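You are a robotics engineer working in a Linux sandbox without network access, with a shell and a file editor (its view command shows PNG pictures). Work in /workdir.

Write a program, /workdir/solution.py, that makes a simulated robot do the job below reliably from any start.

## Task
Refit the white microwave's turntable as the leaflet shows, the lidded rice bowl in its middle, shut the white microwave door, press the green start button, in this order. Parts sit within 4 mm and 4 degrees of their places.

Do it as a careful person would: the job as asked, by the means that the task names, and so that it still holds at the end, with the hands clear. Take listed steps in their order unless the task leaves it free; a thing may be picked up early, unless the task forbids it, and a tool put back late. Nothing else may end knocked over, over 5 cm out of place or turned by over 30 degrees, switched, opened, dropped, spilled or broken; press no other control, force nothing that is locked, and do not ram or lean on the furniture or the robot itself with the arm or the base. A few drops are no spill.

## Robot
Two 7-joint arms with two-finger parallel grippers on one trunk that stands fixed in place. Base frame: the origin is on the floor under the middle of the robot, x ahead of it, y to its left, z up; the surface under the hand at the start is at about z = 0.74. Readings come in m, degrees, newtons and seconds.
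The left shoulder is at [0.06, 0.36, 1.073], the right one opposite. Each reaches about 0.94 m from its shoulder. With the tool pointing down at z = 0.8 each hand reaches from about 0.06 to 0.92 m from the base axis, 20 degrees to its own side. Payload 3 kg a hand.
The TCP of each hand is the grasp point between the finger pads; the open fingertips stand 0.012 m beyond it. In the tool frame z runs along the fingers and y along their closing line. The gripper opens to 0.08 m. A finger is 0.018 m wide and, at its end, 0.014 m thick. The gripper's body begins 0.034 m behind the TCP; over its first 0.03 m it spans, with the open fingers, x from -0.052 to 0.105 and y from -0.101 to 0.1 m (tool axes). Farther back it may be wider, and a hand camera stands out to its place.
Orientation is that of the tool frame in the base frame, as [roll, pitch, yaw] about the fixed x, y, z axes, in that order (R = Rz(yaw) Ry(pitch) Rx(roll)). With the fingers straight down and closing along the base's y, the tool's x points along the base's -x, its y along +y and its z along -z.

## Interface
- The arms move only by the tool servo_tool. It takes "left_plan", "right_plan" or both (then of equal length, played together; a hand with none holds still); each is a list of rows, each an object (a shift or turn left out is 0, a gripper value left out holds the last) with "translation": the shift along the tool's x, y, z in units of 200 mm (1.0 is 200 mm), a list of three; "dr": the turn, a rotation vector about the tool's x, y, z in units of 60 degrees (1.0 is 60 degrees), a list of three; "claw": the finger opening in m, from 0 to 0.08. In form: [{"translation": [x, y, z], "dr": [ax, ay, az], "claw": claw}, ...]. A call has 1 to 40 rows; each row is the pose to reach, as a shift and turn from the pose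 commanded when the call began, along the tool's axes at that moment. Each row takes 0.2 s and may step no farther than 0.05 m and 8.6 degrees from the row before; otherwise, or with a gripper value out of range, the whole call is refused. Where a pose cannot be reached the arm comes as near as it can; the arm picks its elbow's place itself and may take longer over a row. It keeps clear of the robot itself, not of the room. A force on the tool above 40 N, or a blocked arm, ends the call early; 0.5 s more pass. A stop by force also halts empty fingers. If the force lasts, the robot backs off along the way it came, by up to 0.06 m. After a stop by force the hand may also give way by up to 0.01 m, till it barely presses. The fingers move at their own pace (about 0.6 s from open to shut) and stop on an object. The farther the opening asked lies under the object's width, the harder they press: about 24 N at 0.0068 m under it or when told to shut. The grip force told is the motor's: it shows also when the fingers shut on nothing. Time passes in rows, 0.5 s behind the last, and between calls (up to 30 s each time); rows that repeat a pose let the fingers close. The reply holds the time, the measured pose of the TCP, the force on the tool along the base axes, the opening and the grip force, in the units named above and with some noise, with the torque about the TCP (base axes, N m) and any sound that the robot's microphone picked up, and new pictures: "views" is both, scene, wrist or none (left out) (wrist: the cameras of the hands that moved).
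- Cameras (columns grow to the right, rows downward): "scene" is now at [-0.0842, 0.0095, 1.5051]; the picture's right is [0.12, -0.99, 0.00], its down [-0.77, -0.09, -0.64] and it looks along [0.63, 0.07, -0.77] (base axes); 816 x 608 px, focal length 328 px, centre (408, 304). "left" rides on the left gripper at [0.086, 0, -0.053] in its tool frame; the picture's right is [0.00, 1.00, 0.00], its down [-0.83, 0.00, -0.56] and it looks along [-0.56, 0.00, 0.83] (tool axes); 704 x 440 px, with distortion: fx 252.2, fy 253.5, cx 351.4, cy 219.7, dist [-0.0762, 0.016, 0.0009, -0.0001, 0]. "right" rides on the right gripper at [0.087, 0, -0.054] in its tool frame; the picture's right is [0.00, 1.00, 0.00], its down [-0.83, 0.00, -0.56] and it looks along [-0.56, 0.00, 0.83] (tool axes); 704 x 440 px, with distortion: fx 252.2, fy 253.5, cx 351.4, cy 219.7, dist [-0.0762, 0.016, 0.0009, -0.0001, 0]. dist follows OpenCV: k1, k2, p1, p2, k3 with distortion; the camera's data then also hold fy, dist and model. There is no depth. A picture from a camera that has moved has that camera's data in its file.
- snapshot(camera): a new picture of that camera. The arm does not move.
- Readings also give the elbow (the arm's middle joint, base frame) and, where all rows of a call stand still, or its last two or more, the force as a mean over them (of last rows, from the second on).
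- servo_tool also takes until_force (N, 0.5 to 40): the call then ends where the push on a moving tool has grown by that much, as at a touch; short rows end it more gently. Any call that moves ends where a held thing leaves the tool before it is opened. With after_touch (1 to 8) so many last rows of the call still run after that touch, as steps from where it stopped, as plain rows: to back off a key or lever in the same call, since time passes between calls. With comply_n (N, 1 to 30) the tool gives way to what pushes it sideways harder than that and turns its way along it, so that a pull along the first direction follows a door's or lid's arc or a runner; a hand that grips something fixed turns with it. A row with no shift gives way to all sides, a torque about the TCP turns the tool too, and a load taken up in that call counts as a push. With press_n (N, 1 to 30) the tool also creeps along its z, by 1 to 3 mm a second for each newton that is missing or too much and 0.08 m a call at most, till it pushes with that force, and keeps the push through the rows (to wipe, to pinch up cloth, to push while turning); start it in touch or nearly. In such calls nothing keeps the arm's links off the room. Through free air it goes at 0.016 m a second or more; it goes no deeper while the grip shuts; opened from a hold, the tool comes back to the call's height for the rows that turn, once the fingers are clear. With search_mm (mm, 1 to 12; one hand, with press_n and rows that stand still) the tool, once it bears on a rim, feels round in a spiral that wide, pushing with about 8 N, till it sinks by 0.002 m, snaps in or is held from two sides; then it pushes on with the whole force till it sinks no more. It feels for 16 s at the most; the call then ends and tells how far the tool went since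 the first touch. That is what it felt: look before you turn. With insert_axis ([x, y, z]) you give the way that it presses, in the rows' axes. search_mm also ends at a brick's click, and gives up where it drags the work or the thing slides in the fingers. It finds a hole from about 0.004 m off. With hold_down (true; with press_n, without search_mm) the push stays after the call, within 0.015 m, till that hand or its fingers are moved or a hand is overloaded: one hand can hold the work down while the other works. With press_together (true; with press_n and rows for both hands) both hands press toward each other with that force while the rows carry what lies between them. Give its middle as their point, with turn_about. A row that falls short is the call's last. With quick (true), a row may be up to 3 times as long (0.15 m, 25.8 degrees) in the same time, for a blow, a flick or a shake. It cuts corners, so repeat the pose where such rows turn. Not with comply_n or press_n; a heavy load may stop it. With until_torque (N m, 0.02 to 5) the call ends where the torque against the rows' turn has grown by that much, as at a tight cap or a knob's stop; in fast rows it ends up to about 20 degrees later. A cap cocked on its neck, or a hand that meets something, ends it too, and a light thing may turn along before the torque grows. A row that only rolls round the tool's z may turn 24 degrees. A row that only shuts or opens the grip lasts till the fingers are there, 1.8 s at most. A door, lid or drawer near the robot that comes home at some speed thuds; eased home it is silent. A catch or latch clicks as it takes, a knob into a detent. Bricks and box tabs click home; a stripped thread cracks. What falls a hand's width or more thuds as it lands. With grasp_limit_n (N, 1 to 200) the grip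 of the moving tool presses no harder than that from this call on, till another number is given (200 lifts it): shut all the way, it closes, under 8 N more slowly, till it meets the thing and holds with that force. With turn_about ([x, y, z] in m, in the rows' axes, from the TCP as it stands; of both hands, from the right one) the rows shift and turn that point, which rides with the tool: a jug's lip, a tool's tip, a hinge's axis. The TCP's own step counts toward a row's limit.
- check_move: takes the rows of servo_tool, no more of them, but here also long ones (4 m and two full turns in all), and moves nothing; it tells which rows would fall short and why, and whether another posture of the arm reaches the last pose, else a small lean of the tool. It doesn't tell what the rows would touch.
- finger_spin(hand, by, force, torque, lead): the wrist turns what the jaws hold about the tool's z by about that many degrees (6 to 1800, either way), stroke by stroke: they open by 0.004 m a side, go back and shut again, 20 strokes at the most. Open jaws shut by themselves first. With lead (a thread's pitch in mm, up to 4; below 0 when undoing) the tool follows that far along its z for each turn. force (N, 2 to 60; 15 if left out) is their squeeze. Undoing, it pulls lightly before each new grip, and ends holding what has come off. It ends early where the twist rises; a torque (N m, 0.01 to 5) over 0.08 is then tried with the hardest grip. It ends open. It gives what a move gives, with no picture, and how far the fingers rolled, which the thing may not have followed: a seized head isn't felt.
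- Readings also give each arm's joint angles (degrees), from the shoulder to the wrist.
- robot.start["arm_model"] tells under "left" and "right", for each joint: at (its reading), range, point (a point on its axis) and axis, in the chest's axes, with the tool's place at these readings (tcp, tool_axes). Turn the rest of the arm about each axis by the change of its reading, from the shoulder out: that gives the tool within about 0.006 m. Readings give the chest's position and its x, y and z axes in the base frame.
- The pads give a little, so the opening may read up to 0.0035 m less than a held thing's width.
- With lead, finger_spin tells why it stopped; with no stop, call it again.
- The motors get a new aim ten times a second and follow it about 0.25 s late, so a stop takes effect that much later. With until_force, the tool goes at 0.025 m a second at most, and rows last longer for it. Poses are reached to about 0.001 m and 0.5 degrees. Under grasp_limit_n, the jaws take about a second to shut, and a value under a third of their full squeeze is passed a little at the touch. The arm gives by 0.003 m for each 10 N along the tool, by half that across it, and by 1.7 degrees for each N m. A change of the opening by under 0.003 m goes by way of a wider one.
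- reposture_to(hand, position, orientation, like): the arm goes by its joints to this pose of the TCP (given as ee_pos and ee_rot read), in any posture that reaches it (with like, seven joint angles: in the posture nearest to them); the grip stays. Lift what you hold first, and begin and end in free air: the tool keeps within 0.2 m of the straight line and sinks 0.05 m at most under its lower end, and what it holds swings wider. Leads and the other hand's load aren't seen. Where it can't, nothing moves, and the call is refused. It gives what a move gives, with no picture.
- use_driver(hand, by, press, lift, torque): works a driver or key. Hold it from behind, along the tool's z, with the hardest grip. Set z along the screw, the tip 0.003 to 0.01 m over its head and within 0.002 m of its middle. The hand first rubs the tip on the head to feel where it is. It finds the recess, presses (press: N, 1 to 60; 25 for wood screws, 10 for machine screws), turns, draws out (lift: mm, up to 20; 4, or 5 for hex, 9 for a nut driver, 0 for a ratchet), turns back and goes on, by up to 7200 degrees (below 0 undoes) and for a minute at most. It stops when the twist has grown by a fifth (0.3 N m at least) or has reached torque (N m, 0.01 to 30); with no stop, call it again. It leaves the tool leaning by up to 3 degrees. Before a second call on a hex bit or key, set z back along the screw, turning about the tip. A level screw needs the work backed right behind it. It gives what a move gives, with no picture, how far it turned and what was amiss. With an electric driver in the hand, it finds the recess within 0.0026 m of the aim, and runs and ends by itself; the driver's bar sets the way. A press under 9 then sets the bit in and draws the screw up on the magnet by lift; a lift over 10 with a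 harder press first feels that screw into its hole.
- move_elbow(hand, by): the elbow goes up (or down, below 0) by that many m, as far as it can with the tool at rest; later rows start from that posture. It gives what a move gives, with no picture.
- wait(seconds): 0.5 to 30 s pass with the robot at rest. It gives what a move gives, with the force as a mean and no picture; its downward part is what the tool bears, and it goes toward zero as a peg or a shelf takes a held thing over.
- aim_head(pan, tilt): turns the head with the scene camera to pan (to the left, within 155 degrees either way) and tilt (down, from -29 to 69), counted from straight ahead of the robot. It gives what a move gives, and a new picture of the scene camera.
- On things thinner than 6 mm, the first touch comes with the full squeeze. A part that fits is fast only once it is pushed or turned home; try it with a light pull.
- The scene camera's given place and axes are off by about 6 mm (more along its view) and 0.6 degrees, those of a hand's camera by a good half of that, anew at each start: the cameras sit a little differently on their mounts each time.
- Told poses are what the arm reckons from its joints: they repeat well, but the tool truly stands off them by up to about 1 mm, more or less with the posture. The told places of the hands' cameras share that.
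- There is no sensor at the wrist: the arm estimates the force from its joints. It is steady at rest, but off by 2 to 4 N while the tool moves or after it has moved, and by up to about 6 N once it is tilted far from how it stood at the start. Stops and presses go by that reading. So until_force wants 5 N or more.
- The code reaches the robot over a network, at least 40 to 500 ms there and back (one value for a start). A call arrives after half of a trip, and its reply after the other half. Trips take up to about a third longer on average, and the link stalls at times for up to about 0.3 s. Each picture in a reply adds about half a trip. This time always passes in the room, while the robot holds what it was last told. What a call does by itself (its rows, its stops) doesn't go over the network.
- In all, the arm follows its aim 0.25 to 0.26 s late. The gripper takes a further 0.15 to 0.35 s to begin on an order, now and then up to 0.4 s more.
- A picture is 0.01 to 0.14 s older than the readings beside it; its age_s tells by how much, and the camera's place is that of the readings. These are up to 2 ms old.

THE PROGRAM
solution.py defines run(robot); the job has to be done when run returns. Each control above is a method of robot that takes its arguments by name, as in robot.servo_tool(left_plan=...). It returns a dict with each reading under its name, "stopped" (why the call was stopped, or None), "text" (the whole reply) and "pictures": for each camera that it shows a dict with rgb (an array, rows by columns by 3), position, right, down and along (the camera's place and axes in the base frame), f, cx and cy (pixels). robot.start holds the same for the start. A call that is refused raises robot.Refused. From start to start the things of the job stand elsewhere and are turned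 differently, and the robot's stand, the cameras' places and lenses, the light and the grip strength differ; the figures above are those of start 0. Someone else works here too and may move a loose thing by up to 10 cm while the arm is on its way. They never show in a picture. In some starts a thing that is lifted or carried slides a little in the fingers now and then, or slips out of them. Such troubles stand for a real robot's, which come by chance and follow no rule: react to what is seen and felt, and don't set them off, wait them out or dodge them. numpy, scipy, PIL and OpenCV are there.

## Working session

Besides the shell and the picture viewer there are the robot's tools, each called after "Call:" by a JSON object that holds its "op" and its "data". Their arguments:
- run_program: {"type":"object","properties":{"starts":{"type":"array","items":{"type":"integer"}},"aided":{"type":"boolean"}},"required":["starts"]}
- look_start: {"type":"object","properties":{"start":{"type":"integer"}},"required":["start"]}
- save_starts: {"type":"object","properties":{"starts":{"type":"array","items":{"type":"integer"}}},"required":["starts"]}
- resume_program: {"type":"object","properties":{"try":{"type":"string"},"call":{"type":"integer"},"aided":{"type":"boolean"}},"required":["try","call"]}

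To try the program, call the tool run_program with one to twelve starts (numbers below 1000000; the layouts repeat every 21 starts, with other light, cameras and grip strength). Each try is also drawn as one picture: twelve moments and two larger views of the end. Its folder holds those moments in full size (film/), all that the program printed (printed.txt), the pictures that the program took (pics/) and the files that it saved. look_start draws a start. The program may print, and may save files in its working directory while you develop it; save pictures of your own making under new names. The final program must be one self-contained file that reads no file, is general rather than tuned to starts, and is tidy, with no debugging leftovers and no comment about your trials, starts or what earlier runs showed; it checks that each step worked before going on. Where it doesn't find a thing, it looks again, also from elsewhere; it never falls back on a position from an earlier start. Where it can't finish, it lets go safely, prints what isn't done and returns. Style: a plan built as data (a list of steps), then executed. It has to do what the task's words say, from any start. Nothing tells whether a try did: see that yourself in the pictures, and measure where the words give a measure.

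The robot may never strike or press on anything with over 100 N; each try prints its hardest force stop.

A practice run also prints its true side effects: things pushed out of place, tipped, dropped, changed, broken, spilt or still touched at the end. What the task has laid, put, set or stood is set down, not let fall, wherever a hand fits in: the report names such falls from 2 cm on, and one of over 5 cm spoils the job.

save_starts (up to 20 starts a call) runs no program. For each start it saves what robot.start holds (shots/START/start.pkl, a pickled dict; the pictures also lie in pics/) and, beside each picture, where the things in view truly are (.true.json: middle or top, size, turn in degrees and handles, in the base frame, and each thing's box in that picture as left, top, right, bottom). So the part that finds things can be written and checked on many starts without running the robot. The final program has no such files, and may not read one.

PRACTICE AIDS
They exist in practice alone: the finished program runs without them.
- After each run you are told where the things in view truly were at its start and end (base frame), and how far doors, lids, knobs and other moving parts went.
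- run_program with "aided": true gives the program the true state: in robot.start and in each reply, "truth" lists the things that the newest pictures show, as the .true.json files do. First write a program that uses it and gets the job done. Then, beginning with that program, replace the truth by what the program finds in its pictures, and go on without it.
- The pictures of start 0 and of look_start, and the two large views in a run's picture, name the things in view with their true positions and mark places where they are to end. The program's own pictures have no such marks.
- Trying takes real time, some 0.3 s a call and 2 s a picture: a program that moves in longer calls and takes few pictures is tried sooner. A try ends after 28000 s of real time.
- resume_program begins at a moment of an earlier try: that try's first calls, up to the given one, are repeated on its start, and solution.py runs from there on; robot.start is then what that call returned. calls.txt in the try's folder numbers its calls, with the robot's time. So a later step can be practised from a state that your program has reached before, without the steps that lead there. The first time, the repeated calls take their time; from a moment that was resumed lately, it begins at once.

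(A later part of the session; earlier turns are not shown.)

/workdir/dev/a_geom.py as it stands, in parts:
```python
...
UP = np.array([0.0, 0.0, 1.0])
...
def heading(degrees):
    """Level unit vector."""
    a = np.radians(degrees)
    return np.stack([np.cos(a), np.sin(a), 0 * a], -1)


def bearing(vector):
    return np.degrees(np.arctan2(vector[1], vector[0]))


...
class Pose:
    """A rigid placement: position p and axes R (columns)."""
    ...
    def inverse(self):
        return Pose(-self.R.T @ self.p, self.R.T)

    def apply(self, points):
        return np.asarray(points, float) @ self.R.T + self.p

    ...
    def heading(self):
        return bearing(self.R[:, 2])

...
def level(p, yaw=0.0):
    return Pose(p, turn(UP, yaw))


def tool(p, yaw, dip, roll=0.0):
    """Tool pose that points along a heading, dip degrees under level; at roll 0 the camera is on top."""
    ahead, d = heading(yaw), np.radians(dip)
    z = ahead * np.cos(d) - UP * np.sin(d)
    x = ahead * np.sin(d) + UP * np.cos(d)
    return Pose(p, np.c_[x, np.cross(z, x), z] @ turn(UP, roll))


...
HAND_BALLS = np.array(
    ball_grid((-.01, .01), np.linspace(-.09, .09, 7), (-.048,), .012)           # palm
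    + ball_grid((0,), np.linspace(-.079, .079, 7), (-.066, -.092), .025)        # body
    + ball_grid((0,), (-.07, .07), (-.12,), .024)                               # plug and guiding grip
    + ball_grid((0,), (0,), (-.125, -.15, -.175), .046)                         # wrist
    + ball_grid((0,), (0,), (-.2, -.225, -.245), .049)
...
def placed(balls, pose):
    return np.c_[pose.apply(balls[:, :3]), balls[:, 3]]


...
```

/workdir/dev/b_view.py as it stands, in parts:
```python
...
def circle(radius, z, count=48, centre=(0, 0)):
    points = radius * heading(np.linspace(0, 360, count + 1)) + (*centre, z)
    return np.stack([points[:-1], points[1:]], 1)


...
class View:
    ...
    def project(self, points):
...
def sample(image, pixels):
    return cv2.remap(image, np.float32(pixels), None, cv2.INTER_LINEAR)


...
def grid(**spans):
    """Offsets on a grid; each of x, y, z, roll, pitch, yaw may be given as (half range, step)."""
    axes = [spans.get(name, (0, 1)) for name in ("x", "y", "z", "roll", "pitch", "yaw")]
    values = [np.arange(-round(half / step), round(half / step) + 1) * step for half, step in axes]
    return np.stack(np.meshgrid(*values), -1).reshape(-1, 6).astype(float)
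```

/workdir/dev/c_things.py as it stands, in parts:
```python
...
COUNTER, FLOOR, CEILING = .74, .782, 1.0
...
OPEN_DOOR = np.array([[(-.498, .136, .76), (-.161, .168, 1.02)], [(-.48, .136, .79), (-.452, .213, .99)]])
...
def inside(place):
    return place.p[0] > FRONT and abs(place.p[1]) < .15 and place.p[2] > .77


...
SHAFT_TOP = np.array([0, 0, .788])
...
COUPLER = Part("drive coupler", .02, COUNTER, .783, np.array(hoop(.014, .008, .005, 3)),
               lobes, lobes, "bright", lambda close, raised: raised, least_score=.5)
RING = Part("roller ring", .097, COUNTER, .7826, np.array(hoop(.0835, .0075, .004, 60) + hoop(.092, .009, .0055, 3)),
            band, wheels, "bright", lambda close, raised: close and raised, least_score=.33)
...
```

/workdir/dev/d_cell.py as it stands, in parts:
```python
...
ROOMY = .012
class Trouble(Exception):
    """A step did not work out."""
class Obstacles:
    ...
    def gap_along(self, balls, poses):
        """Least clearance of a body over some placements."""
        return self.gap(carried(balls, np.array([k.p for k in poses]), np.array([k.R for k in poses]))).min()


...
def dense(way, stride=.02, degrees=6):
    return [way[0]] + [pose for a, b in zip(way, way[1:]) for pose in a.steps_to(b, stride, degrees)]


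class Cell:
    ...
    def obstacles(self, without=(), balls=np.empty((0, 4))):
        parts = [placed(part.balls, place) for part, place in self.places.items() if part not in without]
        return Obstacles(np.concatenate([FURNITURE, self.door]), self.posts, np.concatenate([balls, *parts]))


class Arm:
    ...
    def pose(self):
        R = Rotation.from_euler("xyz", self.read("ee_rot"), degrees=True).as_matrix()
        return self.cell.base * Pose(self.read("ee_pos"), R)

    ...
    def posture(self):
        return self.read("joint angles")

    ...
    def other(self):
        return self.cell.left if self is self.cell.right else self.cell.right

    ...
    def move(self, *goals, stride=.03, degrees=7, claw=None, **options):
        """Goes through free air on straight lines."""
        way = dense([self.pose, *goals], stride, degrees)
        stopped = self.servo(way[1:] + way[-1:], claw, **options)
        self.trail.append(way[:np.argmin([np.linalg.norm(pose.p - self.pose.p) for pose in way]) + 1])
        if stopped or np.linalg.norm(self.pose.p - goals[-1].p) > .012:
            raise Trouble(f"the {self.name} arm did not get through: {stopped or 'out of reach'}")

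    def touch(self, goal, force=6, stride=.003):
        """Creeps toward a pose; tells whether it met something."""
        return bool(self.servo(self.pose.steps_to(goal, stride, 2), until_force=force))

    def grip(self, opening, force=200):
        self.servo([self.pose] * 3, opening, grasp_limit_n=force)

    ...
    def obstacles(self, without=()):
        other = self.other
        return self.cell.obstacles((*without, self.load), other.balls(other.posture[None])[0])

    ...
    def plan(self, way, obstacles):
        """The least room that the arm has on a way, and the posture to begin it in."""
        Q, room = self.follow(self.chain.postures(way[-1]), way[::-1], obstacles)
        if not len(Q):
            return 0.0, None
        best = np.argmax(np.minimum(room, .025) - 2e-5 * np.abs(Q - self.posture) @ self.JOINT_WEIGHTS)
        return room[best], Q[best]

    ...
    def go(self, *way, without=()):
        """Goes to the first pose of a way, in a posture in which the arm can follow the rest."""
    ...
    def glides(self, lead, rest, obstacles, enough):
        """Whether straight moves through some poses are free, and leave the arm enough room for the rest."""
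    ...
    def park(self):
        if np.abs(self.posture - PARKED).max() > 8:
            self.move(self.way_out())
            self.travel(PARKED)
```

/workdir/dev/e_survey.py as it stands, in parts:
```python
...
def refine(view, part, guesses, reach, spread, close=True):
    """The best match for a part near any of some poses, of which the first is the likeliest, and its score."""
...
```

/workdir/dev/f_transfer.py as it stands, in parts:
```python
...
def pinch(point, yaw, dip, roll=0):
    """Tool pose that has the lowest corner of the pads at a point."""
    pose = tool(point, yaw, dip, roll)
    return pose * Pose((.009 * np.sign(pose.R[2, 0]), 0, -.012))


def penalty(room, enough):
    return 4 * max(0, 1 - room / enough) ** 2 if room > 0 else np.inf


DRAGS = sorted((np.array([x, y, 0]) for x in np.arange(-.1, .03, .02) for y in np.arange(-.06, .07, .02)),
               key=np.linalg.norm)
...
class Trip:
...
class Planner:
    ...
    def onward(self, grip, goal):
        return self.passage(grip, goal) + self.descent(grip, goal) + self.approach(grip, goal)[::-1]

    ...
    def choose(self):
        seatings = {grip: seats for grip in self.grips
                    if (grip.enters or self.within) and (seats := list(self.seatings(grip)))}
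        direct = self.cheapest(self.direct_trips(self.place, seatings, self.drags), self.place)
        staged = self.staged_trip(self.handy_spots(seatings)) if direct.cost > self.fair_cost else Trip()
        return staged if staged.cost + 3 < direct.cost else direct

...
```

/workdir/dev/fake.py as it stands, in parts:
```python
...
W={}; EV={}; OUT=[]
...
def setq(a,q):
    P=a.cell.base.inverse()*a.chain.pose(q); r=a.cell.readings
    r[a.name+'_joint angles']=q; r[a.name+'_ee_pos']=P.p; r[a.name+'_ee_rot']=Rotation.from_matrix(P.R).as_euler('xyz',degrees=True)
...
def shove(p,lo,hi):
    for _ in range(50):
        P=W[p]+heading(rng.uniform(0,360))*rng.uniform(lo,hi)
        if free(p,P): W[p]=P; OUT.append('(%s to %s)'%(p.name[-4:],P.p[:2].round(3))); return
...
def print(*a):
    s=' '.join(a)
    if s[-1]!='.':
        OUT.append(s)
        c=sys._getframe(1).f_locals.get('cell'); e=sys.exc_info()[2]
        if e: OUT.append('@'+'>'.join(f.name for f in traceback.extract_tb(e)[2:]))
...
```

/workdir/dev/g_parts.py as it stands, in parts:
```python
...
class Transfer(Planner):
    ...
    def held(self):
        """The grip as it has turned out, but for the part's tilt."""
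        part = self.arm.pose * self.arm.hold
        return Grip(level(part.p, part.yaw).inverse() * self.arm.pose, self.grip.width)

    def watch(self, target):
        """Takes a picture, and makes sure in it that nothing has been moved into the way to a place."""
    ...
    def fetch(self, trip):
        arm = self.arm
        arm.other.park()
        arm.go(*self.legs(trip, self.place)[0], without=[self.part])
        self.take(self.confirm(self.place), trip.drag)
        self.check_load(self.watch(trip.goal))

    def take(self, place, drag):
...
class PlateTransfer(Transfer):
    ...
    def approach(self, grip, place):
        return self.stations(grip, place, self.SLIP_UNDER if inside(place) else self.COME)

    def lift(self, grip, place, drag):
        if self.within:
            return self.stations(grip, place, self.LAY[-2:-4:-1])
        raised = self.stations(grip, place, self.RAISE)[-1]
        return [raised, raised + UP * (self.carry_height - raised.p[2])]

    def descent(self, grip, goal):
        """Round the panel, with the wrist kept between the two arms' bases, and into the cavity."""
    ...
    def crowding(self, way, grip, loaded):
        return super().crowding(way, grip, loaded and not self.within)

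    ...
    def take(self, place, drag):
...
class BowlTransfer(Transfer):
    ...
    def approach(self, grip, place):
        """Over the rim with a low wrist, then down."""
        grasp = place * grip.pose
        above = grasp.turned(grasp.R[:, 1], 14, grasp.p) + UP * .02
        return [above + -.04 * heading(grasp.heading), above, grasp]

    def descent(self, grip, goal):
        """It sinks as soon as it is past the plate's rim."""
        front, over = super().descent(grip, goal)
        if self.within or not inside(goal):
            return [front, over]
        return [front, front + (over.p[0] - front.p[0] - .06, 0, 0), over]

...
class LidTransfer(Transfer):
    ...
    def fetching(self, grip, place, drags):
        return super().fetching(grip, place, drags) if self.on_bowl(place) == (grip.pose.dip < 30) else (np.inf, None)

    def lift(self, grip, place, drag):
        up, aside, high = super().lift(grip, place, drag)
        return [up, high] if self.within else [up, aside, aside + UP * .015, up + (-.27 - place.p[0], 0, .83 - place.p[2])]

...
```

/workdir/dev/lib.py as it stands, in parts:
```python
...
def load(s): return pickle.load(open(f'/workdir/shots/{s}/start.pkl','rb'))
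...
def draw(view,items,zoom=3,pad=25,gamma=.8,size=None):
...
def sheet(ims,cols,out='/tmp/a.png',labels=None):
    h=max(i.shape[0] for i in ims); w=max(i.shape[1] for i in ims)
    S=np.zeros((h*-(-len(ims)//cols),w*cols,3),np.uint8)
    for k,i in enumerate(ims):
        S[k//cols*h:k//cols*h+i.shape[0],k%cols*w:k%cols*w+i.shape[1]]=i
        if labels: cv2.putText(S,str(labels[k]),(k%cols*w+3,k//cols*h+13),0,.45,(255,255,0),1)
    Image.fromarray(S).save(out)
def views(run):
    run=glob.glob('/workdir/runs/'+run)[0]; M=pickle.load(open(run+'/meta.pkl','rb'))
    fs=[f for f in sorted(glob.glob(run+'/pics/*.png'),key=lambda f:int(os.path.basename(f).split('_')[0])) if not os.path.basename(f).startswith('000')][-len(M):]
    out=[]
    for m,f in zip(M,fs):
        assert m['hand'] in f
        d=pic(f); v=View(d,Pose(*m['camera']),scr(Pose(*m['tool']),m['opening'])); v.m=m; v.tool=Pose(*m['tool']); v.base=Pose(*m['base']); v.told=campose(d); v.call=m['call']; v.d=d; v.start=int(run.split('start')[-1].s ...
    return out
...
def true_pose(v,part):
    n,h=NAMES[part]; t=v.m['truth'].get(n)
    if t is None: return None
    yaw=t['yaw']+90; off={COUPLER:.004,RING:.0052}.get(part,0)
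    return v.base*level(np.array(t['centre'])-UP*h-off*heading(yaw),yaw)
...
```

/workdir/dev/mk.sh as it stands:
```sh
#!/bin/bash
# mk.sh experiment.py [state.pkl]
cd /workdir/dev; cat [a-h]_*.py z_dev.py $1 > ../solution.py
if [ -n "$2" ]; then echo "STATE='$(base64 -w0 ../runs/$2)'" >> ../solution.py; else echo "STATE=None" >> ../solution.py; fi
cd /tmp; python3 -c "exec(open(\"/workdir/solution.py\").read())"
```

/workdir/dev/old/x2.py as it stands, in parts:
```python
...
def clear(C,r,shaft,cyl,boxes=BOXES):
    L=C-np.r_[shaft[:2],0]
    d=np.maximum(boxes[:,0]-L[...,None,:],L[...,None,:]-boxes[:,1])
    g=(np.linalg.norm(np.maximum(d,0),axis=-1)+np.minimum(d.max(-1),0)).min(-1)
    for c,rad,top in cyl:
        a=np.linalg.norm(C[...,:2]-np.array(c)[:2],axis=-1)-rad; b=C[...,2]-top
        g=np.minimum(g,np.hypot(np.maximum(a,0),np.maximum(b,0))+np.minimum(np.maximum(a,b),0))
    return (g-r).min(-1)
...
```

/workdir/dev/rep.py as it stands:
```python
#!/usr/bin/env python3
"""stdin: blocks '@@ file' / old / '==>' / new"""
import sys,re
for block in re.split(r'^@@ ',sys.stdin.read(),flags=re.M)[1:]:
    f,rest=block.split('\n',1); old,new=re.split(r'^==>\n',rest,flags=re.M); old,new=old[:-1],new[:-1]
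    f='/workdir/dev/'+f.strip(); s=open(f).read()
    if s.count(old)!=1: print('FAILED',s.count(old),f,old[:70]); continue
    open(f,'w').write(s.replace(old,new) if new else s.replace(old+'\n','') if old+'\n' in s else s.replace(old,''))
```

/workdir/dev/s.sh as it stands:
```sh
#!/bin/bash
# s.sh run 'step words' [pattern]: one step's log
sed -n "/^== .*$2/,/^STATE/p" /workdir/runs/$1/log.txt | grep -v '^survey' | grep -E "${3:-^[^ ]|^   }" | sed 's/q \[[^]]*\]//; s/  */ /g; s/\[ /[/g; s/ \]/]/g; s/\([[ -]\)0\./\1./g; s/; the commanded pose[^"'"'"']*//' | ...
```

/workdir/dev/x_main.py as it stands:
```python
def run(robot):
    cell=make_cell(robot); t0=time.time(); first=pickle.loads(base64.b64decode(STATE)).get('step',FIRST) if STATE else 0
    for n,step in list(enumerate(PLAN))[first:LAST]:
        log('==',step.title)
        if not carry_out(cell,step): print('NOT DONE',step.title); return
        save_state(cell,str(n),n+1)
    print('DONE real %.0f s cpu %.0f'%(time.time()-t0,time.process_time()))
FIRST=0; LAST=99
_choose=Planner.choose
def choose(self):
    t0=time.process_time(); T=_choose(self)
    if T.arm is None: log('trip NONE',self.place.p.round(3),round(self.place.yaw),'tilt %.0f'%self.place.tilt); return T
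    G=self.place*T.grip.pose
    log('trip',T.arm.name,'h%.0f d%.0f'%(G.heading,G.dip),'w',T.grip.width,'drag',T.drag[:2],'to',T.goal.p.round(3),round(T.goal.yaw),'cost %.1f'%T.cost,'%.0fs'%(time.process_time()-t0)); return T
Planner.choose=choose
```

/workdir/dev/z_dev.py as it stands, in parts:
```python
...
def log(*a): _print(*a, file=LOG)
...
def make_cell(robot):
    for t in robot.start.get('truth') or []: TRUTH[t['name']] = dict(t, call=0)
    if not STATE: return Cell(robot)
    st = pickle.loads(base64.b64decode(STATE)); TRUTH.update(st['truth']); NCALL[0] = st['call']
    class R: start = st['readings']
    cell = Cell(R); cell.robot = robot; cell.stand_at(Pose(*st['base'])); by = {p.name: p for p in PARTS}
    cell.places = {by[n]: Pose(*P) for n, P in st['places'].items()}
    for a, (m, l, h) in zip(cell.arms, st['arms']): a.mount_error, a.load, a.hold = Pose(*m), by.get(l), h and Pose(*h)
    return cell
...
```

```bash
cd /workdir/dev; cat > t48.py <<'E'
from lib import *
V=views('048_start27'); ims=[];L=[]
for v in V:
    t=v.m['truth'].get('drive coupler')
    if not t or v.call>140: continue
    c=v.base.apply(t['centre']); P=Pose(c)
    print(v.call,v.m['by'],v.m['hand'],t['tilt'],c.round(3),np.linalg.norm(c-v.camera.p).round(2))
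    if v.call<50: continue
    o=circle(.024,0,8)
    ims.append(draw(v,[(o,P)],pad=4,size=(260,220))); L.append('%d %d'%(v.call,t['tilt']))
sheet(ims,5,labels=L)
E
python3 t48.py
```

```text
3 ['calibrate_camera', 'get_ready'] left 0 [0.625 0.003 0.746] 0.75
4 ['calibrate_camera', 'get_ready'] right 0 [0.625 0.003 0.746] 0.72
6 ['find_microwave', 'get_ready'] right 0 [0.625 0.003 0.746] 0.63
8 ['find_microwave', 'get_ready'] right 0 [-0.153 -0.006  0.746] 0.41
10 ['find_microwave', 'get_ready'] right 0 [-0.158 -0.008  0.746] 0.22
12 ['look_from', 'find'] right 0 [-0.157 -0.008  0.746] 0.41
14 ['look_from', 'find'] right 0 [-0.157 -0.008  0.746] 0.41
20 ['watch', 'confirm'] right 0 [-0.157 -0.008  0.746] 0.15
23 ['watch', 'confirm'] right 0 [-0.157 -0.008  0.746] 0.12
27 ['watch', 'fetch'] right 0 [-0.157 -0.008  0.809] 0.12
33 ['watch', 'carry'] right 0 [-0.344 -0.031  0.813] 0.12
43 ['look_from', 'find'] right 0 [-0.351 -0.032  0.746] 0.38
53 ['watch', 'confirm'] left 0 [-0.351 -0.032  0.746] 0.15
56 ['watch', 'confirm'] left 0 [-0.351 -0.032  0.746] 0.12
60 ['watch', 'fetch'] left 2 [-0.35  -0.031  0.809] 0.11
68 ['watch', 'carry'] left 4 [-0.193  0.001  0.808] 0.11
81 ['look_from', 'find'] right 180 [-0.362  0.045  0.746] 0.42
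90 ['watch', 'confirm'] left 180 [-0.362  0.045  0.746] 0.15
93 ['watch', 'confirm'] left 180 [-0.362  0.045  0.746] 0.12
97 ['watch', 'fetch'] left 180 [-0.364  0.047  0.809] 0.11
104 ['watch', 'carry'] left 179 [-0.197 -0.006  0.811] 0.11
106 ['seat', 'run'] left 180 [-0.038 -0.005  0.809] 0.11
123 ['look_from', 'inspect'] right 152 [-0.005 -0.012  0.793] 0.23
125 ['look_from', 'inspect'] right 152 [-0.005 -0.012  0.793] 0.23
132 ['watch', 'confirm'] right 152 [-0.005 -0.012  0.793] 0.15
135 ['watch', 'confirm'] right 152 [-0.005 -0.012  0.793] 0.13
```

View /tmp/a.png

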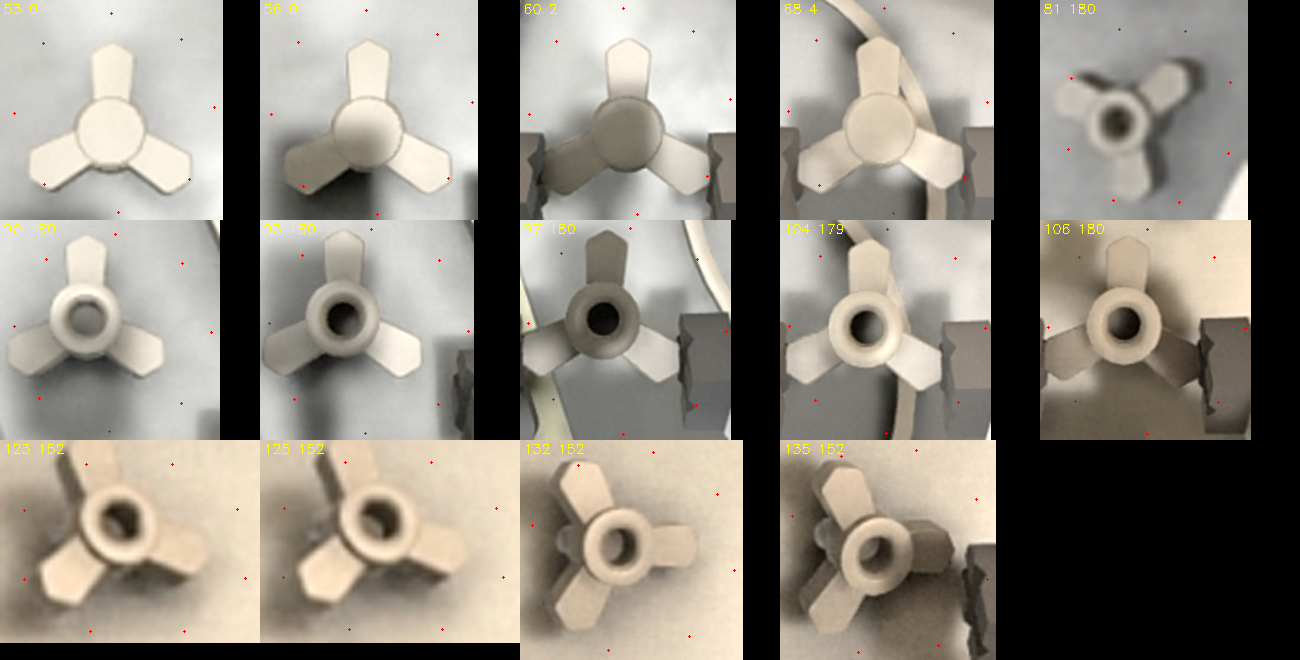

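View /workdir/runs/048_start43/film/11_396s.png

```text
The path /workdir/runs/048_start43/film/11_396s.png does not exist. Please provide a valid path.
```

```bash
cd /workdir/runs; ls 048_start43/film; cp 048_start43/film/11_*.png /tmp/b.png; python3 -c "
from PIL import Image; print(Image.open('/tmp/b.png').size, Image.open('048_start43/film.png').size)"
```

```text
00_0s.png
01_22s.png
02_36s.png
03_67s.png
04_88s.png
05_111s.png
06_129s.png
07_152s.png
08_193s.png
09_232s.png
10_277s.png
11_325s.png
(640, 400) (1280, 1000)
```

View /workdir/runs/048_start43/film.png

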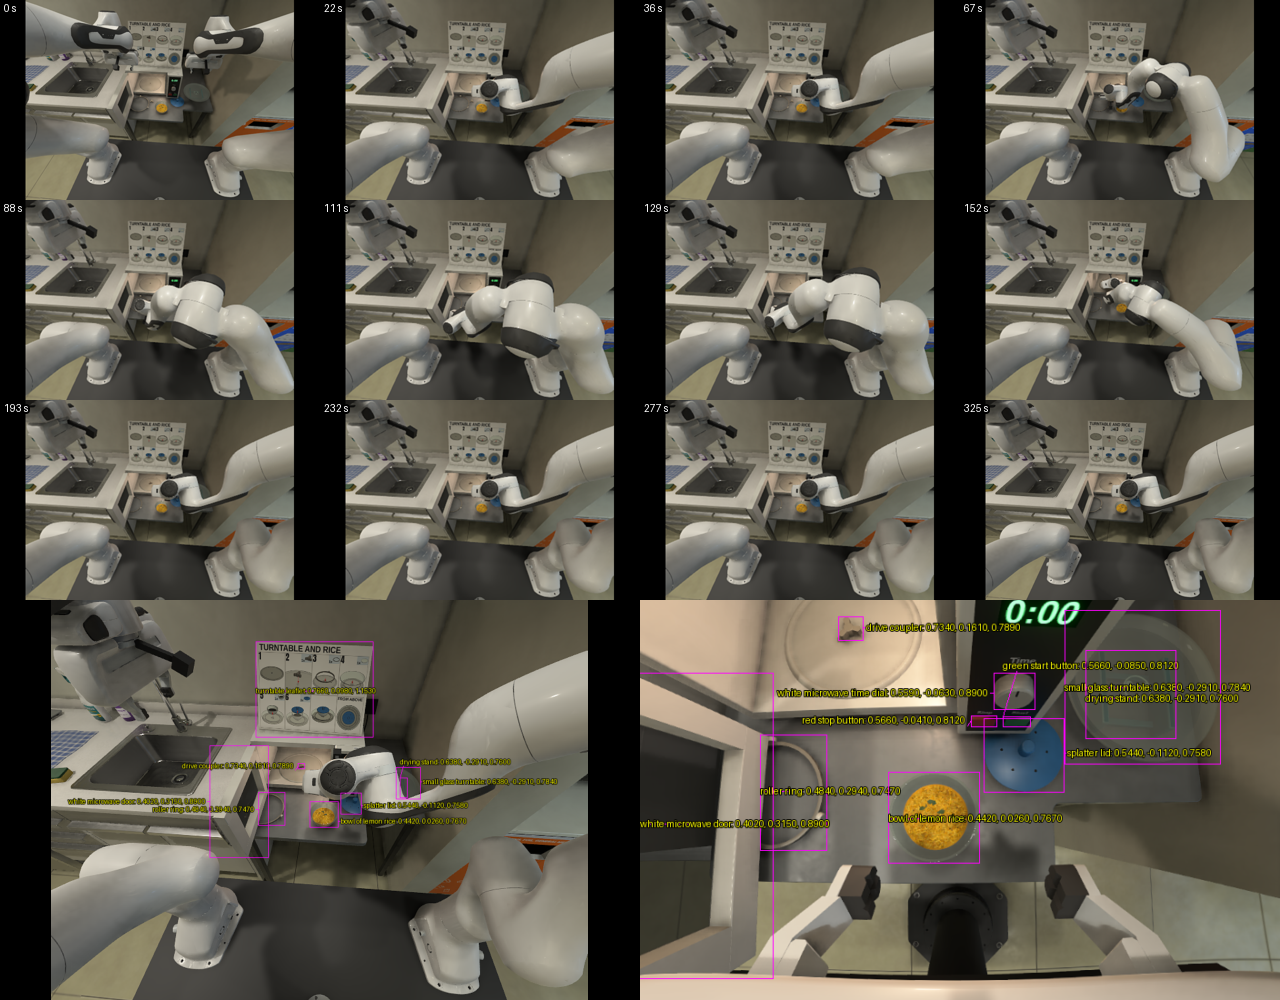

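```bash
cd /workdir/dev; cat > high.py <<'E'
import re,glob,sys
for d in sorted(sum((glob.glob('/workdir/runs/'+g) for g in sys.argv[1:]),[])):
    o=[];cur=None;step=''
    for l in open(d+'/log.txt'):
        if l.startswith('=='): step=[w for w in ('coupler','ring','glass','bowl','lid','') if w in l.replace('on the coupler','').replace('on the bowl','')][0][:4]
        m=re.match(r'  #(\d+) (\w) repo t\d+ \[([^\]]*)\].* o([\d.]+) g(\d+)',l)
        if m and float(m[4])>.002 and int(m[5])>3:
            z=float(m[3].split()[2])
            if cur is None: cur=[step,0,0]; o.append(cur)
            cur[1]+=1; cur[2]=max(cur[2],z)
        elif 'REFUSED' not in l: cur=None
    print(d.split('/')[-1][4:],' '.join('%s %dx %.2f'%tuple(c) for c in o))
E
python3 high.py '04[89]_*'; grep -h REFUSED ../runs/049_*/log.txt | sed 's/[0-9.-]\+/N/g' | cut -c1-200 | sort | uniq -c | sort -rn | head; ./s.sh 049_start62 "on the shaft" . | grep -B22 "could not take" | cut -c1-170
```

```text
start23 coup 4x 0.84 lid 3x 0.96 lid 3x 0.93 lid 3x 0.96
start24 coup 3x 0.87 ring 1x 0.87 lid 3x 0.96
start27 coup 2x 0.85 coup 4x 0.84 coup 3x 0.87
start33 coup 1x 0.84 coup 3x 0.89 ring 4x 0.87 ring 4x 0.92 ring 2x 0.87 lid 4x 0.96
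start37 coup 4x 0.88 coup 4x 1.04 ring 2x 0.87 lid 2x 0.96
start41 coup 2x 0.82 ring 3x 0.88 ring 3x 0.86 ring 5x 0.85 lid 4x 0.96 lid 4x 0.92 lid 3x 0.96
start43 coup 3x 0.84 coup 3x 0.84
start47 coup 5x 0.89 lid 3x 0.96
start49 coup 2x 0.85 coup 5x 1.02 ring 3x 0.88 lid 3x 0.96
start55 coup 3x 0.84 ring 3x 0.87
start56 coup 4x 0.87 coup 5x 0.92 ring 7x 1.13
start59 coup 9x 1.00 coup 4x 1.07 ring 1x 0.87 lid 3x 0.96
start60 coup 3x 1.01 coup 4x 1.02 ring 2x 0.87 lid 3x 0.96 lid 3x 0.93
start61 coup 3x 0.83 lid 3x 0.96
start62 coup 1x 1.03 coup 13x 0.93 coup 5x 1.02 ring 6x 1.00 lid 5x 0.96
start63 coup 9x 0.88 coup 4x 0.85 ring 5x 0.87 lid 3x 0.97
start64 coup 2x 0.84 coup 3x 0.88 ring 4x 0.87 lid 3x 1.01 lid 2x 0.97
start65 coup 4x 0.88 coup 4x 1.07 lid 3x 0.96
start66 coup 3x 0.87 ring 1x 0.87 lid 3x 0.96
start67 coup 4x 0.89 ring 1x 0.91 lid 3x 0.96
start68 coup 4x 0.88 lid 3x 0.97
start69 coup 3x 0.91 lid 3x 0.96
start70 coup 1x 0.85 coup 5x 1.01 ring 4x 0.87 lid 3x 0.96
start71 coup 3x 0.90 coup 7x 1.10 lid 3x 0.97
      6   #N REFUSED reposture_to was refused: it found no way there; nothing moved
 #94 l serv t231 [-.3523 -.1427 .7566] h43 d40 F [-2.2 3. -.4] o0.0481 g0 
 #95 l serv t234 [-.3523 -.1426 .7564] h43 d40 F [-2. 3.2 -.3] o0.0339 g22 
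 #96 l serv t236 [-.3528 -.1423 .8196] h43 d40 F [-2.1 3.6 1.1] o0.0339 g22 
load [.0015 -.0002 .0021] tilt 4.1 .61 ERR [.4 .9 1.2] 2 true [-.345 -.136 .804] yaw 163 tilt 1
 #98 l serv t238 [-.3528 -.1424 .8196] h43 d40 F [-2.1 3.4 1.] o0.0339 g22 
 #99 l repo t240 [-.3364 -.0743 .8091] h63 d62 F [-1. 2.1 .5] o0.0339 g22 off 3 
 #100 l repo t242 [-.2783 -.023 .8481] h9 d81 F [.4 . .5] o0.0339 g22 off 4 
 #101 l repo t243 [-.236 .0141 .796] h31 d65 F [.2 .6 1.2] o0.0339 g23 off 1 
 #102 l repo t245 [-.1679 .0116 .842] h20 d41 F [-.5 2. 1.5] o0.0339 g21 off 11 
 #103 l repo t246 [-.2085 -.0032 .837] h18 d40 F [-.3 2.8 1.] o0.0339 g22 off 21 
 #104 l repo t247 [-.2087 -.0029 .837] h18 d40 F [-.6 2.8 1.] o0.0339 g22 off 21 
 #105 l repo t248 [-.2086 -.0029 .837] h18 d40 F [-.2 2.3 .9] o0.0339 g21 off 21 
 #106 l repo t250 [-.2086 -.0029 .837] h18 d40 F [-.2 2.7 .9] o0.0339 g22 off 21 
 #107 l repo t251 [-.2084 -.0033 .8375] h18 d40 F [-.4 2.8 .7] o0.0339 g22 off 21 
 #108 l repo t252 [-.2086 -.0027 .8374] h18 d40 F [-.9 2.4 .4] o0.0339 g22 off 21 
 #109 l repo t254 [-.3382 -.2362 .9304] h-2 d54 F [.5 1.5 -.1] o0.0339 g21 off 3 
 #110 l repo t256 [-.3538 -.1576 .8119] h37 d50 F [-1.9 3.1 .2] o0.0339 g21 off 2 
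 #111 l repo t258 [-.3534 -.1426 .8197] h43 d40 F [-2.5 4.3 1.7] o0.0339 g22 off 0 
 #112 l serv t259 [-.352 -.1421 .8197] h43 d40 F [-2.1 3.8 .8] o0.0339 g22 
 #113 l serv t264 [-.3522 -.1419 .7565] h42 d40 F [-.6 3.7 1.6] o0.0339 g22 
 #114 l serv t266 [-.3522 -.1419 .7565] h42 d40 F [-.3 3.4 1.5] o0.0478 g0 
 #115 l serv t268 [-.3737 -.1592 .7982] h42 d40 F [-1.9 3. 1.2] o0.0478 g0 
put the drive coupler on the shaft: the left arm could not take up its posture
```

```bash
cd /workdir/dev; mkdir -p old/v049; cp [a-h]_*.py old/v049/; python3 rep.py <<'E'
@@ d_cell.py
        if self.glides([leave, entry, way[0]], way[1:], obstacles, enough):
            return self.move(leave, entry, way[0])
==>
        for rise in (0, .04, .08):
            lead = [leave, leave + UP * rise, entry + UP * rise, entry, way[0]]
            if self.glides(lead, way[1:], obstacles, enough):
                return self.move(*lead)
@@ d_cell.py
        self.door = OPEN_DOOR
        self.left
==>
        self.upturned = False   # whether the coupler was last seen with its bore up
        self.door = OPEN_DOOR
        self.left
@@ f_transfer.py
    arm: Arm = None
==>
    arm: Arm = None
    way: list = None            # what the arm follows from the start without a change of posture
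@@ f_transfer.py
    def legs(self, trip, place):
        """The ways that the arm has to follow without a change of posture."""
        first = self.approach(trip.grip, place) + self.lift(trip.grip, place, trip.drag)
        second = self.onward(trip.grip, trip.goal)
        return [first, second] if self.may_swing else [first + second]

==>
@@ f_transfer.py
                crossing = [self.lift(grip, place, trip.drag)[-1], self.onward(grip, trip.goal)[0]]
                cost += self.crowding(crossing, grip, True) / 2
                cost += sum(1 + 2 * (grip is failed.grip) for failed in self.cell.failures if arm is failed.arm)
                for leg in self.legs(trip, place):
                    cost += cost < best.cost and 2 * penalty(arm.plan(leg, self.around)[0], .02)
                best = min(best, Trip(cost, grip, trip.drag, trip.goal, arm))
==>
                first = self.approach(grip, place) + self.lift(grip, place, trip.drag)
                second = self.onward(grip, trip.goal)
                cost += self.crowding([first[-1], second[0]], grip, True) / 2
                cost += sum(1 + 2 * (grip is failed.grip) for failed in self.cell.failures if arm is failed.arm)
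                for total, ways in [(cost, [first + second])] + [(cost + 2, [first, second])] * self.may_swing:
                    for way in ways:
                        total += total < best.cost and 2 * penalty(arm.plan(way, self.around)[0], .02)
                    best = min(best, Trip(total, grip, trip.drag, trip.goal, arm, ways[0]))
@@ g_parts.py
        arm.go(*self.legs(trip, self.place)[0], without=[self.part])
==>
        arm.go(*trip.way, without=[self.part])
@@ e_survey.py
def spot_shaft(view):
    """How far off its expected place a close picture shows the drive shaft: a bright top, dark all round."""
    grey = cv2.GaussianBlur(np.log(view.rgb.mean(2) + 8), (0, 0), .8)
    shifts = grid(x=(.008, .0002), y=(.008, .0002))[:, :3]
    top, rim = (sample(grey, view.project(SHAFT_TOP + shifts[:, None] + radius * heading(np.arange(0, 360, 15))))
                for radius in (.0017, .0033))
    return shifts[np.argmax(np.tanh((top - rim) / .15).mean(1))]
==>
def contrast(view, centres, bright, dark):
    """For each centre, from -1 to 1: how clearly a level circle of one radius is brighter than one of another."""
    grey = cv2.GaussianBlur(np.log(view.rgb.mean(2) + 8), (0, 0), .8)
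    first, second = (sample(grey, view.project(centres[:, None] + radius * heading(np.arange(0, 360, 15))))
                     for radius in (bright, dark))
    return np.tanh((first - second) / .15).mean(1)


def spot_shaft(view):
    """How far off its expected place a close picture shows the drive shaft: a bright top, dark all round."""
    shifts = grid(x=(.008, .0002), y=(.008, .0002))[:, :3]
    return shifts[np.argmax(contrast(view, SHAFT_TOP + shifts, .0017, .0033))]
E
grep -n -B3 -A3 "what they cost" f_transfer.py
cat > t49.py <<'E'
from lib import *
R=[]
for d in sorted(glob.glob('/workdir/runs/04[689]_*')):
    for v in views(d.split('/')[-1]):
        t=v.m['truth'].get('drive coupler')
        if not t or v.m['by']!=['watch','confirm']: continue
        P=true_pose(v,COUPLER)
        if np.linalg.norm(P.p-v.tool.p)>.08: continue
        if t['tilt']>90: P=level(P.p+.008*heading(P.yaw),P.yaw+60)
        P,s=refine(v,COUPLER,[P],.004,(.003,.003,0,0,0,2)); v.fields.clear()
        c=contrast(v,P.p+UP*.017+grid(x=(.002,.0005),y=(.002,.0005))[:,:3],.006,.002).max()
        R.append((round(float(c),2),t['tilt'],round(v.tool.dip),round(v.tool.R[2,0],1),v.start,v.call))
print(len(R)); print(sorted(R,reverse=True)[:26])
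E
python3 t49.py | sed 's/np.float64//g'
```

```text
84-    def onward(self, grip, goal):
85-        return self.passage(grip, goal) + self.descent(grip, goal) + self.approach(grip, goal)[::-1]
86-
87:    # -- what they cost
88-
89-    def crowding(self, way, grip, loaded):
90-        """A cost for how near hand and part come to other things."""
161
[(1.0, 180, 40, (0.8), 27, 93), (1.0, 180, 40, (0.8), 27, 90), (1.0, 161, 48, (0.7), 27, 196), (1.0, 161, 47, (0.7), 27, 251), (1.0, 161, 47, (0.7), 27, 248), (1.0, 161, 47, (0.7), 27, 193), (1.0, 160, 47, (0.7), 27, 155), (1.0, 160, 46, (0.7), 27, 152), (1.0, 160, 45, (0.7), 27, 182), (1.0, 160, 45, (0.7), 27, 179), (1.0, 160, 44, (0.7), 27, 221), (1.0, 160, 44, (0.7), 27, 218), (1.0, 158, 45, (0.7), 27, 168), (1.0, 158, 45, (0.7), 27, 165), (1.0, 152, 37, (0.8), 27, 135), (1.0, 152, 37, (0.8), 27, 132), (0.69, 0, 40, (0.8), 68, 24), (0.68, 0, 73, (-0.3), 64, 21), (0.68, 0, 40, (0.8), 31, 40), (0.67, 0, 40, (0.8), 26, 21), (0.66, 0, 40, (0.8), 63, 60), (0.66, 0, 40, (0.8), 33, 56), (0.65, 0, 40, (0.8), 33, 54), (0.63, 0, 58, (0.5), 65, 24), (0.63, 0, 40, (0.8), 47, 25), (0.59, 0, 40, (0.8), 71, 65)]
```

```bash
cd /workdir/dev; python3 rep.py <<'E'
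@@ c_things.py
FRONT, PANEL = -.131, -.163
==>
FRONT, PANEL, COUNTER_EDGE = -.131, -.163, -.385
@@ c_things.py
    [(-.385, -.33, 0), (.5, .23, COUNTER)],
==>
    [(COUNTER_EDGE, -.33, 0), (.5, .23, COUNTER)],
@@ g_parts.py
        if trip.arm is None:
            raise Trouble(f"there is no free way to fetch the {self.part.name}")
        self.arm, self.grip = trip.arm, trip.grip
        try:
            self.fetch(trip)
            if self.may_swing:
                self.arm.go(*self.onward(self.held, trip.goal))
            self.carry(trip.goal)
            (self.seat if inside(trip.goal) else self.lower)(trip.goal)
==>
        if trip.arm is None:
            self.dislodge()
            raise Trouble(f"there was no free way to fetch the {self.part.name}")
        self.arm, self.grip = trip.arm, trip.grip
        try:
            self.fetch(trip)
            self.deliver(trip.goal)
@@ g_parts.py
    def back_out(self):
==>
    def dislodge(self):
        """Shifts a part that offers no grip, if there is a means to."""

    def back_out(self):
@@ g_parts.py
    def confirm(self, place):
        """Looks at the part from close by and gives its exact place; a grazing view counts for little."""
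        view = self.watch(place)
==>
    def confirm(self, view, place):
        """The part's exact place in a close picture; a grazing view counts for little."""
@@ g_parts.py
        self.take(self.confirm(self.place), trip.drag)
==>
        self.take(self.confirm(self.watch(self.place), self.place), trip.drag)
@@ g_parts.py
        place = self.confirm(place)
==>
        place = self.confirm(self.watch(place), place)
@@ g_parts.py
    def carry(self, goal):
        self.arm.move(*self.descent(self.held, goal)[:-1], stride=.02, degrees=4)
==>
    def deliver(self, goal):
        if self.may_swing:
            self.arm.go(*self.onward(self.held, goal))
        self.carry(goal)
        (self.seat if inside(goal) else self.lower)(goal)

    def carry(self, goal):
        self.arm.move(*self.descent(self.held, goal)[:-1], stride=.02, degrees=4)
@@ g_parts.py
    def seat(self, goal):
        arm = self.arm
        arm.move(goal * self.held.pose + (-.038, 0, .017))
==>
    def confirm(self, view, place):
        """A view from above also shows whether the dark bore faces up."""
        place = super().confirm(view, place)
        hub_tops = place.p + UP * .017 + grid(x=(.002, .0005), y=(.002, .0005))[:, :3]
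        if self.grip.pose.dip < 60 and self.cell.upturned != (contrast(view, hub_tops, .006, .002).max() > .86):
            self.cell.upturned = not self.cell.upturned
            raise Trouble("the drive coupler lies the other way up")
        return place

    def seat(self, goal):
        arm = self.arm
        arm.move(goal * self.held.pose + (-.038, 0, .017))
@@ g_parts.py
def ring_grips():
==>
class CouplerFlip(CouplerTransfer):
    """An upturned coupler is rolled over and leant on its free lobe near the counter's edge, where the camera
    can hang down; let go, it tips onto its foot."""

    def seatings(self, grip):
        for y, yaw in product(np.arange(-.28, .03, .05), (0, -25, 25)):
            goal = tool((COUNTER_EDGE + .045, y, COUNTER + .025), yaw, 14, 180) * grip.pose.inverse()
            if grip.enters and placed(COUPLER.balls, goal)[:, 2].min() < COUNTER + .016:
                yield self.crowding(self.onward(grip, goal), grip, False), goal

    def onward(self, grip, goal):
        return [goal * grip.pose + UP * .03, *self.approach(grip, goal)[::-1]]

    def deliver(self, goal):
        self.arm.go(*self.onward(self.grip, goal))
        self.arm.touch(goal * self.grip.pose + UP * -.006, 5, .0015)
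        self.cell.upturned = False


def ring_grips():
@@ g_parts.py
    def done(self):
        """Sideways it has to lie exactly, for under the plate it can only be shifted to and fro."""
==>
    def dislodge(self):
        """The fingertips reach into the ring and draw it to where it can be gripped."""
        ways = []
        for shift in (1.5 * drag for drag in self.drags[1:]):
            free = self.around.gap_along(RING.balls, [self.place + (shift + UP * .002)]) > 0
            if free and any(self.fetching(grip, self.place + shift, DRAGS[:9])[0] < 8 for grip in self.grips):
                pull = heading(bearing(shift))
                for yaw, dip in product(range(90, -61, -30), (42, 55)):
                    hook = pinch(self.place.p + pull * .05 + UP * .003, yaw, dip)
                    end = hook + (shift + pull * .02)
                    way = [hook + UP * .04, hook, end, end + pull * -.01, end + (UP * .04 - pull * .01)]
                    ways += [way] * (self.around.gap_along(HAND_BALLS, dense(way)) > .005)
            if len(ways) > 8:
                break
        arm, way = roomiest(self.cell, ways)
        arm.move(*way[1:], stride=.006)

    def done(self):
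        """Sideways it has to lie exactly, for under the plate it can only be shifted to and fro."""
@@ h_job.py
    transfer = kind(cell)
    trip = transfer.choose()
==>
    kind = CouplerFlip if cell.upturned else kind
    transfer = kind(cell)
    trip = transfer.choose()
@@ h_job.py
def roomiest(cell, ways):
    """Takes an arm, its fingers shut, to the beginning of the first way that it has room for."""
    for enough in (ROOMY, 0):
        for way, arm in product(ways, cell.arms[::-1]):
            if arm.plan(way, cell.obstacles())[0] > enough:
                arm.other.park()
                arm.grip(0)
                arm.go(*way)
                cell.sounds.clear()
                return arm, way
    raise Trouble("neither arm has room for the move")


==>
@@ fake.py
def confirm(t,place):
==>
def contrast(*a): return np.array([float(UPT[0])])
UPT=[0]
_deliver=CouplerFlip.deliver
def deliver(t,g): _deliver(t,g); UPT[0]=0; OUT.append('(flipped %s)'%t.arm.name)
CouplerFlip.deliver=deliver
_roomiest=roomiest
def roomiest(c,ways):
    a,w=_roomiest(c,ways)
    if sys._getframe(1).f_code.co_name=='dislodge':
        d=w[2].p-w[1].p; W[RING]=W[RING]+d*(1-.02/np.linalg.norm(d)); OUT.append('(raked %s %s)'%(a.name,W[RING].p[:2].round(3)))
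    return a,w
def confirm(t,view,place):
@@ fake.py
    setq(getattr(c,k['hand']),np.array(k['like'])); return {'stopped':None}
==>
    a=getattr(c,k['hand']); setq(a,np.array(k['like']))
    if a.load: HI[a.load.name[-4:]]=max(HI.get(a.load.name[-4:],0),round(float(a.pose.p[2]),2))
    return {'stopped':None}
HI={}
@@ fake.py
-.33<P.p[1]<.13
==>
-.33<P.p[1]<(.16 if p is RING else .13)
@@ fake.py
    class R: start=load(S); Refused=Refused
==>
    UPT[0]=n%3==0; HI.clear()
    if n%4==1: shove(RING,.06,.1)
    class R: start=load(S); Refused=Refused
@@ fake.py
' | '.join(OUT),flush=True)
==>
' | '.join(OUT),HI,flush=True)
E
cat >> d_cell.py <<'E'


def roomiest(cell, ways):
    """Takes an arm, its fingers shut, to the beginning of the first way that it has room for."""
    for enough in (ROOMY, 0):
        for way, arm in product(ways, cell.arms[::-1]):
            if arm.plan(way, cell.obstacles())[0] > enough:
                arm.other.park()
                arm.grip(0)
                arm.go(*way)
                cell.sounds.clear()
                return arm, way
    raise Trouble("neither arm has room for the move")
E
grep -n -A3 "return act" h_job.py; cat fs.py
export OMP_NUM_THREADS=1; (timeout 560 python3 fake.py 0 9 > /tmp/f0.txt 2>&1 &) ; timeout 560 python3 fake.py 9 18 > /tmp/f1.txt 2>&1; sleep 5; cat /tmp/f0.txt /tmp/f1.txt | sed 's/put the drive coupler on the shaft: //g; s/lay the roller ring in its track: //g; s/the drive coupler lies the other way up | @[a-z>_]*/UP/g; s/| ([a-z ]* off) //g'
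```

```text
47:    return act
48-
49-
50-def nudge_plate(cell, shift):
import sys,re,collections
n=0
for f in sys.argv[1:]:
  for l in open(f):
    n+=1
    if not re.search(': |links|CRASH',l): continue
    h,*_=l.split('s ',1); items=[i.strip() for i in l[len(h)+2:].split(' | ')]; o=[]; ev=''
    for i in items:
        if i.startswith('('): ev=i; continue
        i=re.sub(r'^(put|lay|set|stand|centre|see|shut|press|find)[^:]*: ','',i); i=re.sub(r'Not done: (\S+ \S+ \S+).*',r'NOT DONE \1',i)
        i=i.replace('there is no free way to fetch the','nofetch').replace('found no free way','noroute').replace('the ','')
        if i.startswith('@'): i=i[:40] if 'route' in i else ''
        if ev: o.append(ev); ev=''
        if i: o.append(i)
    c=collections.Counter(o); print(h,' '.join(k+('x%d'%v if v>1 else '') for k,v in c.items()))
print(n,'runs')
0 L0 42s UP | (flipped right) | (lid to [-0.249 -0.31 ]) {'pler': 0.86}
1 L1 28s (ring to [-0.26   0.023]) {'pler': 0.87}
2 L2 33s (ring off) | (lid to [-0.251 -0.325]) {'pler': 0.96}
3 L3 45s UP | (flipped right) | (lid to [-0.262 -0.317]) {'pler': 0.94}
4 L4 41s links -4mm in find_microwave | (bowl to [-0.309 -0.168]) {'lid': 0.96}
5 L5 27s links -8mm in find_microwave | (bowl to [-0.267 -0.058]) {}
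6 L6 72s links -13mm in find_microwave | UP | (flipped right) | (ring to [-0.278  0.032]) {'lid': 0.96}
7 L7 59s (bowl off) | (lid to [-0.286 -0.245]) {'pler': 0.84}
8 L8 67s links -8mm in find_microwave | (bowl to [-0.25  -0.093]) {'pler': 0.82, 'lid': 0.96}
9 L9 45s links -3mm in find_microwave | UP | (flipped right) | (ring to [-0.297  0.042]) {'pler': 1.01}
10 L10 80s (bowl to [-0.326 -0.074]) {'pler': 0.96, 'lid': 0.96}
11 L11 57s links -20mm in find_microwave | (pler to [-0.212 -0.128]) {'lid': 0.96}
12 L12 54s UP | (flipped left) | (bowl to [-0.316 -0.149]) {'pler': 0.96, 'lid': 0.96}
13 L13 54s (bowl off) | (lid to [-0.226 -0.321]) {'pler': 0.88, 'lid': 0.96}
14 L14 56s links -18mm in find_microwave | (pler to [-0.36  -0.061]) {'lid': 0.96}
15 L15 90s UP | (flipped right) | (lid to [-0.219 -0.323]) {'pler': 0.88}
16 L16 47s links -13mm in find_microwave | (ring to [-0.288  0.029]) {}
17 L17 47s links -5mm in find_microwave | (bowl to [-0.309 -0.197]) {'pler': 0.95, 'lid': 0.96}
```

```bash
cd /workdir/dev; sed -i "s/    cell = Cell(R); cell.robot = robot;/    cell = Cell(R); cell.readings.update(robot.start); cell.robot = robot;/" z_dev.py; grep STATE ../runs/048_start{27,43}/log.txt | cut -c1-70; sed 's/LAST=99/LAST=3/' x_main.py > x_c.py; ./mk.sh x_c.py 048_start27/state_1.pkl
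```

```text
../runs/048_start27/log.txt:STATE 0 call 10 t 23.4 (array([-0.8, -0.4,
../runs/048_start27/log.txt:STATE 1 call 12 t 26.9 
../runs/048_start43/log.txt:STATE 0 call 12 t 25.6 (array([-1.1,  0.2,
../runs/048_start43/log.txt:STATE 1 call 14 t 29.0 
../runs/048_start43/log.txt:STATE 2 call 71 t 162.9 
```

Call:
{"op": "resume_program", "data": {"try": "048_start27", "call": 80, "aided": true}}

```text
start 27: the program ran to its end; ended at 445 s after 103 calls; force stops 0; side effects: none; picture: runs/050_start27/film.png
truly, at the start (base frame, m): roller ring middle [0.546, 0.067, 0.747], turned -85.0 degrees; small glass turntable middle [0.672, -0.423, 0.784], turned -82.0 degrees; bowl of lemon rice middle [0.492, -0.124, 0.767], turned -90.0 degrees; splatter lid middle [0.545, -0.266, 0.758], turned -82.0 degrees; drive coupler middle [0.625, 0.003, 0.746], turned -118.0 degrees; white microwave door middle [0.452, 0.165, 0.89], turned to 90.0 degrees (shut 0.0, open 90.0); green start button middle [0.616, -0.235, 0.812], slid to -0.0 (shut 0.0, open 0.003); white microwave time dial middle [0.609, -0.213, 0.89], turned to 0.0 degrees (shut 0.0, open 300.0); red stop button middle [0.616, -0.191, 0.812], slid to -0.0 (shut 0.0, open 0.003); drying stand middle [0.672, -0.423, 0.76], turned -82.0 degrees; turntable leaflet middle [0.791, -0.06, 1.153], turned -91.0 degrees
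truly, at the end (base frame, m): roller ring middle [0.544, 0.066, 0.747], turned -85.0 degrees; small glass turntable middle [0.672, -0.423, 0.784], turned -82.0 degrees; bowl of lemon rice middle [0.492, -0.124, 0.767], turned -90.0 degrees; splatter lid middle [0.545, -0.266, 0.758], turned -82.0 degrees; drive coupler middle [0.778, 0.012, 0.789], turned 49.0 degrees; white microwave door middle [0.452, 0.165, 0.89], turned to 90.0 degrees (shut 0.0, open 90.0); green start button middle [0.616, -0.235, 0.812], slid to -0.0 (shut 0.0, open 0.003); turntable drive shaft middle [0.781, 0.01, 0.787], turned to -0.2 degrees (shut 0.0, open 90.0); red stop button middle [0.616, -0.191, 0.812], slid to -0.0 (shut 0.0, open 0.003); turntable leaflet middle [0.791, -0.06, 1.153], turned -91.0 degrees; drying stand middle [0.672, -0.423, 0.76], turned -82.0 degrees
truly, parts that move: white microwave door turns from 0 (shut) to 90 (open) degrees: 90 at the start, 90 to 90 on the way, 90 at the end; green start button slides from 0 (shut) to 3 (open) mm: -0 at the start, -0 to -0 on the way, -0 at the end; white microwave time dial turns from 0 (shut) to 300 (open) degrees: 0 at the start, 0 to 0 on the way, 0 at the end; red stop button slides from 0 (shut) to 3 (open) mm: -0 at the start, -0 to -0 on the way, -0 at the end; turntable drive shaft turns from 0 (shut) to 90 (open) degrees: 0 at the start, -0.2 to 0 on the way, -0.2 at the end
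put the drive coupler on the shaft: the drive coupler lies the other way up
DONE real 608 s cpu 62
```

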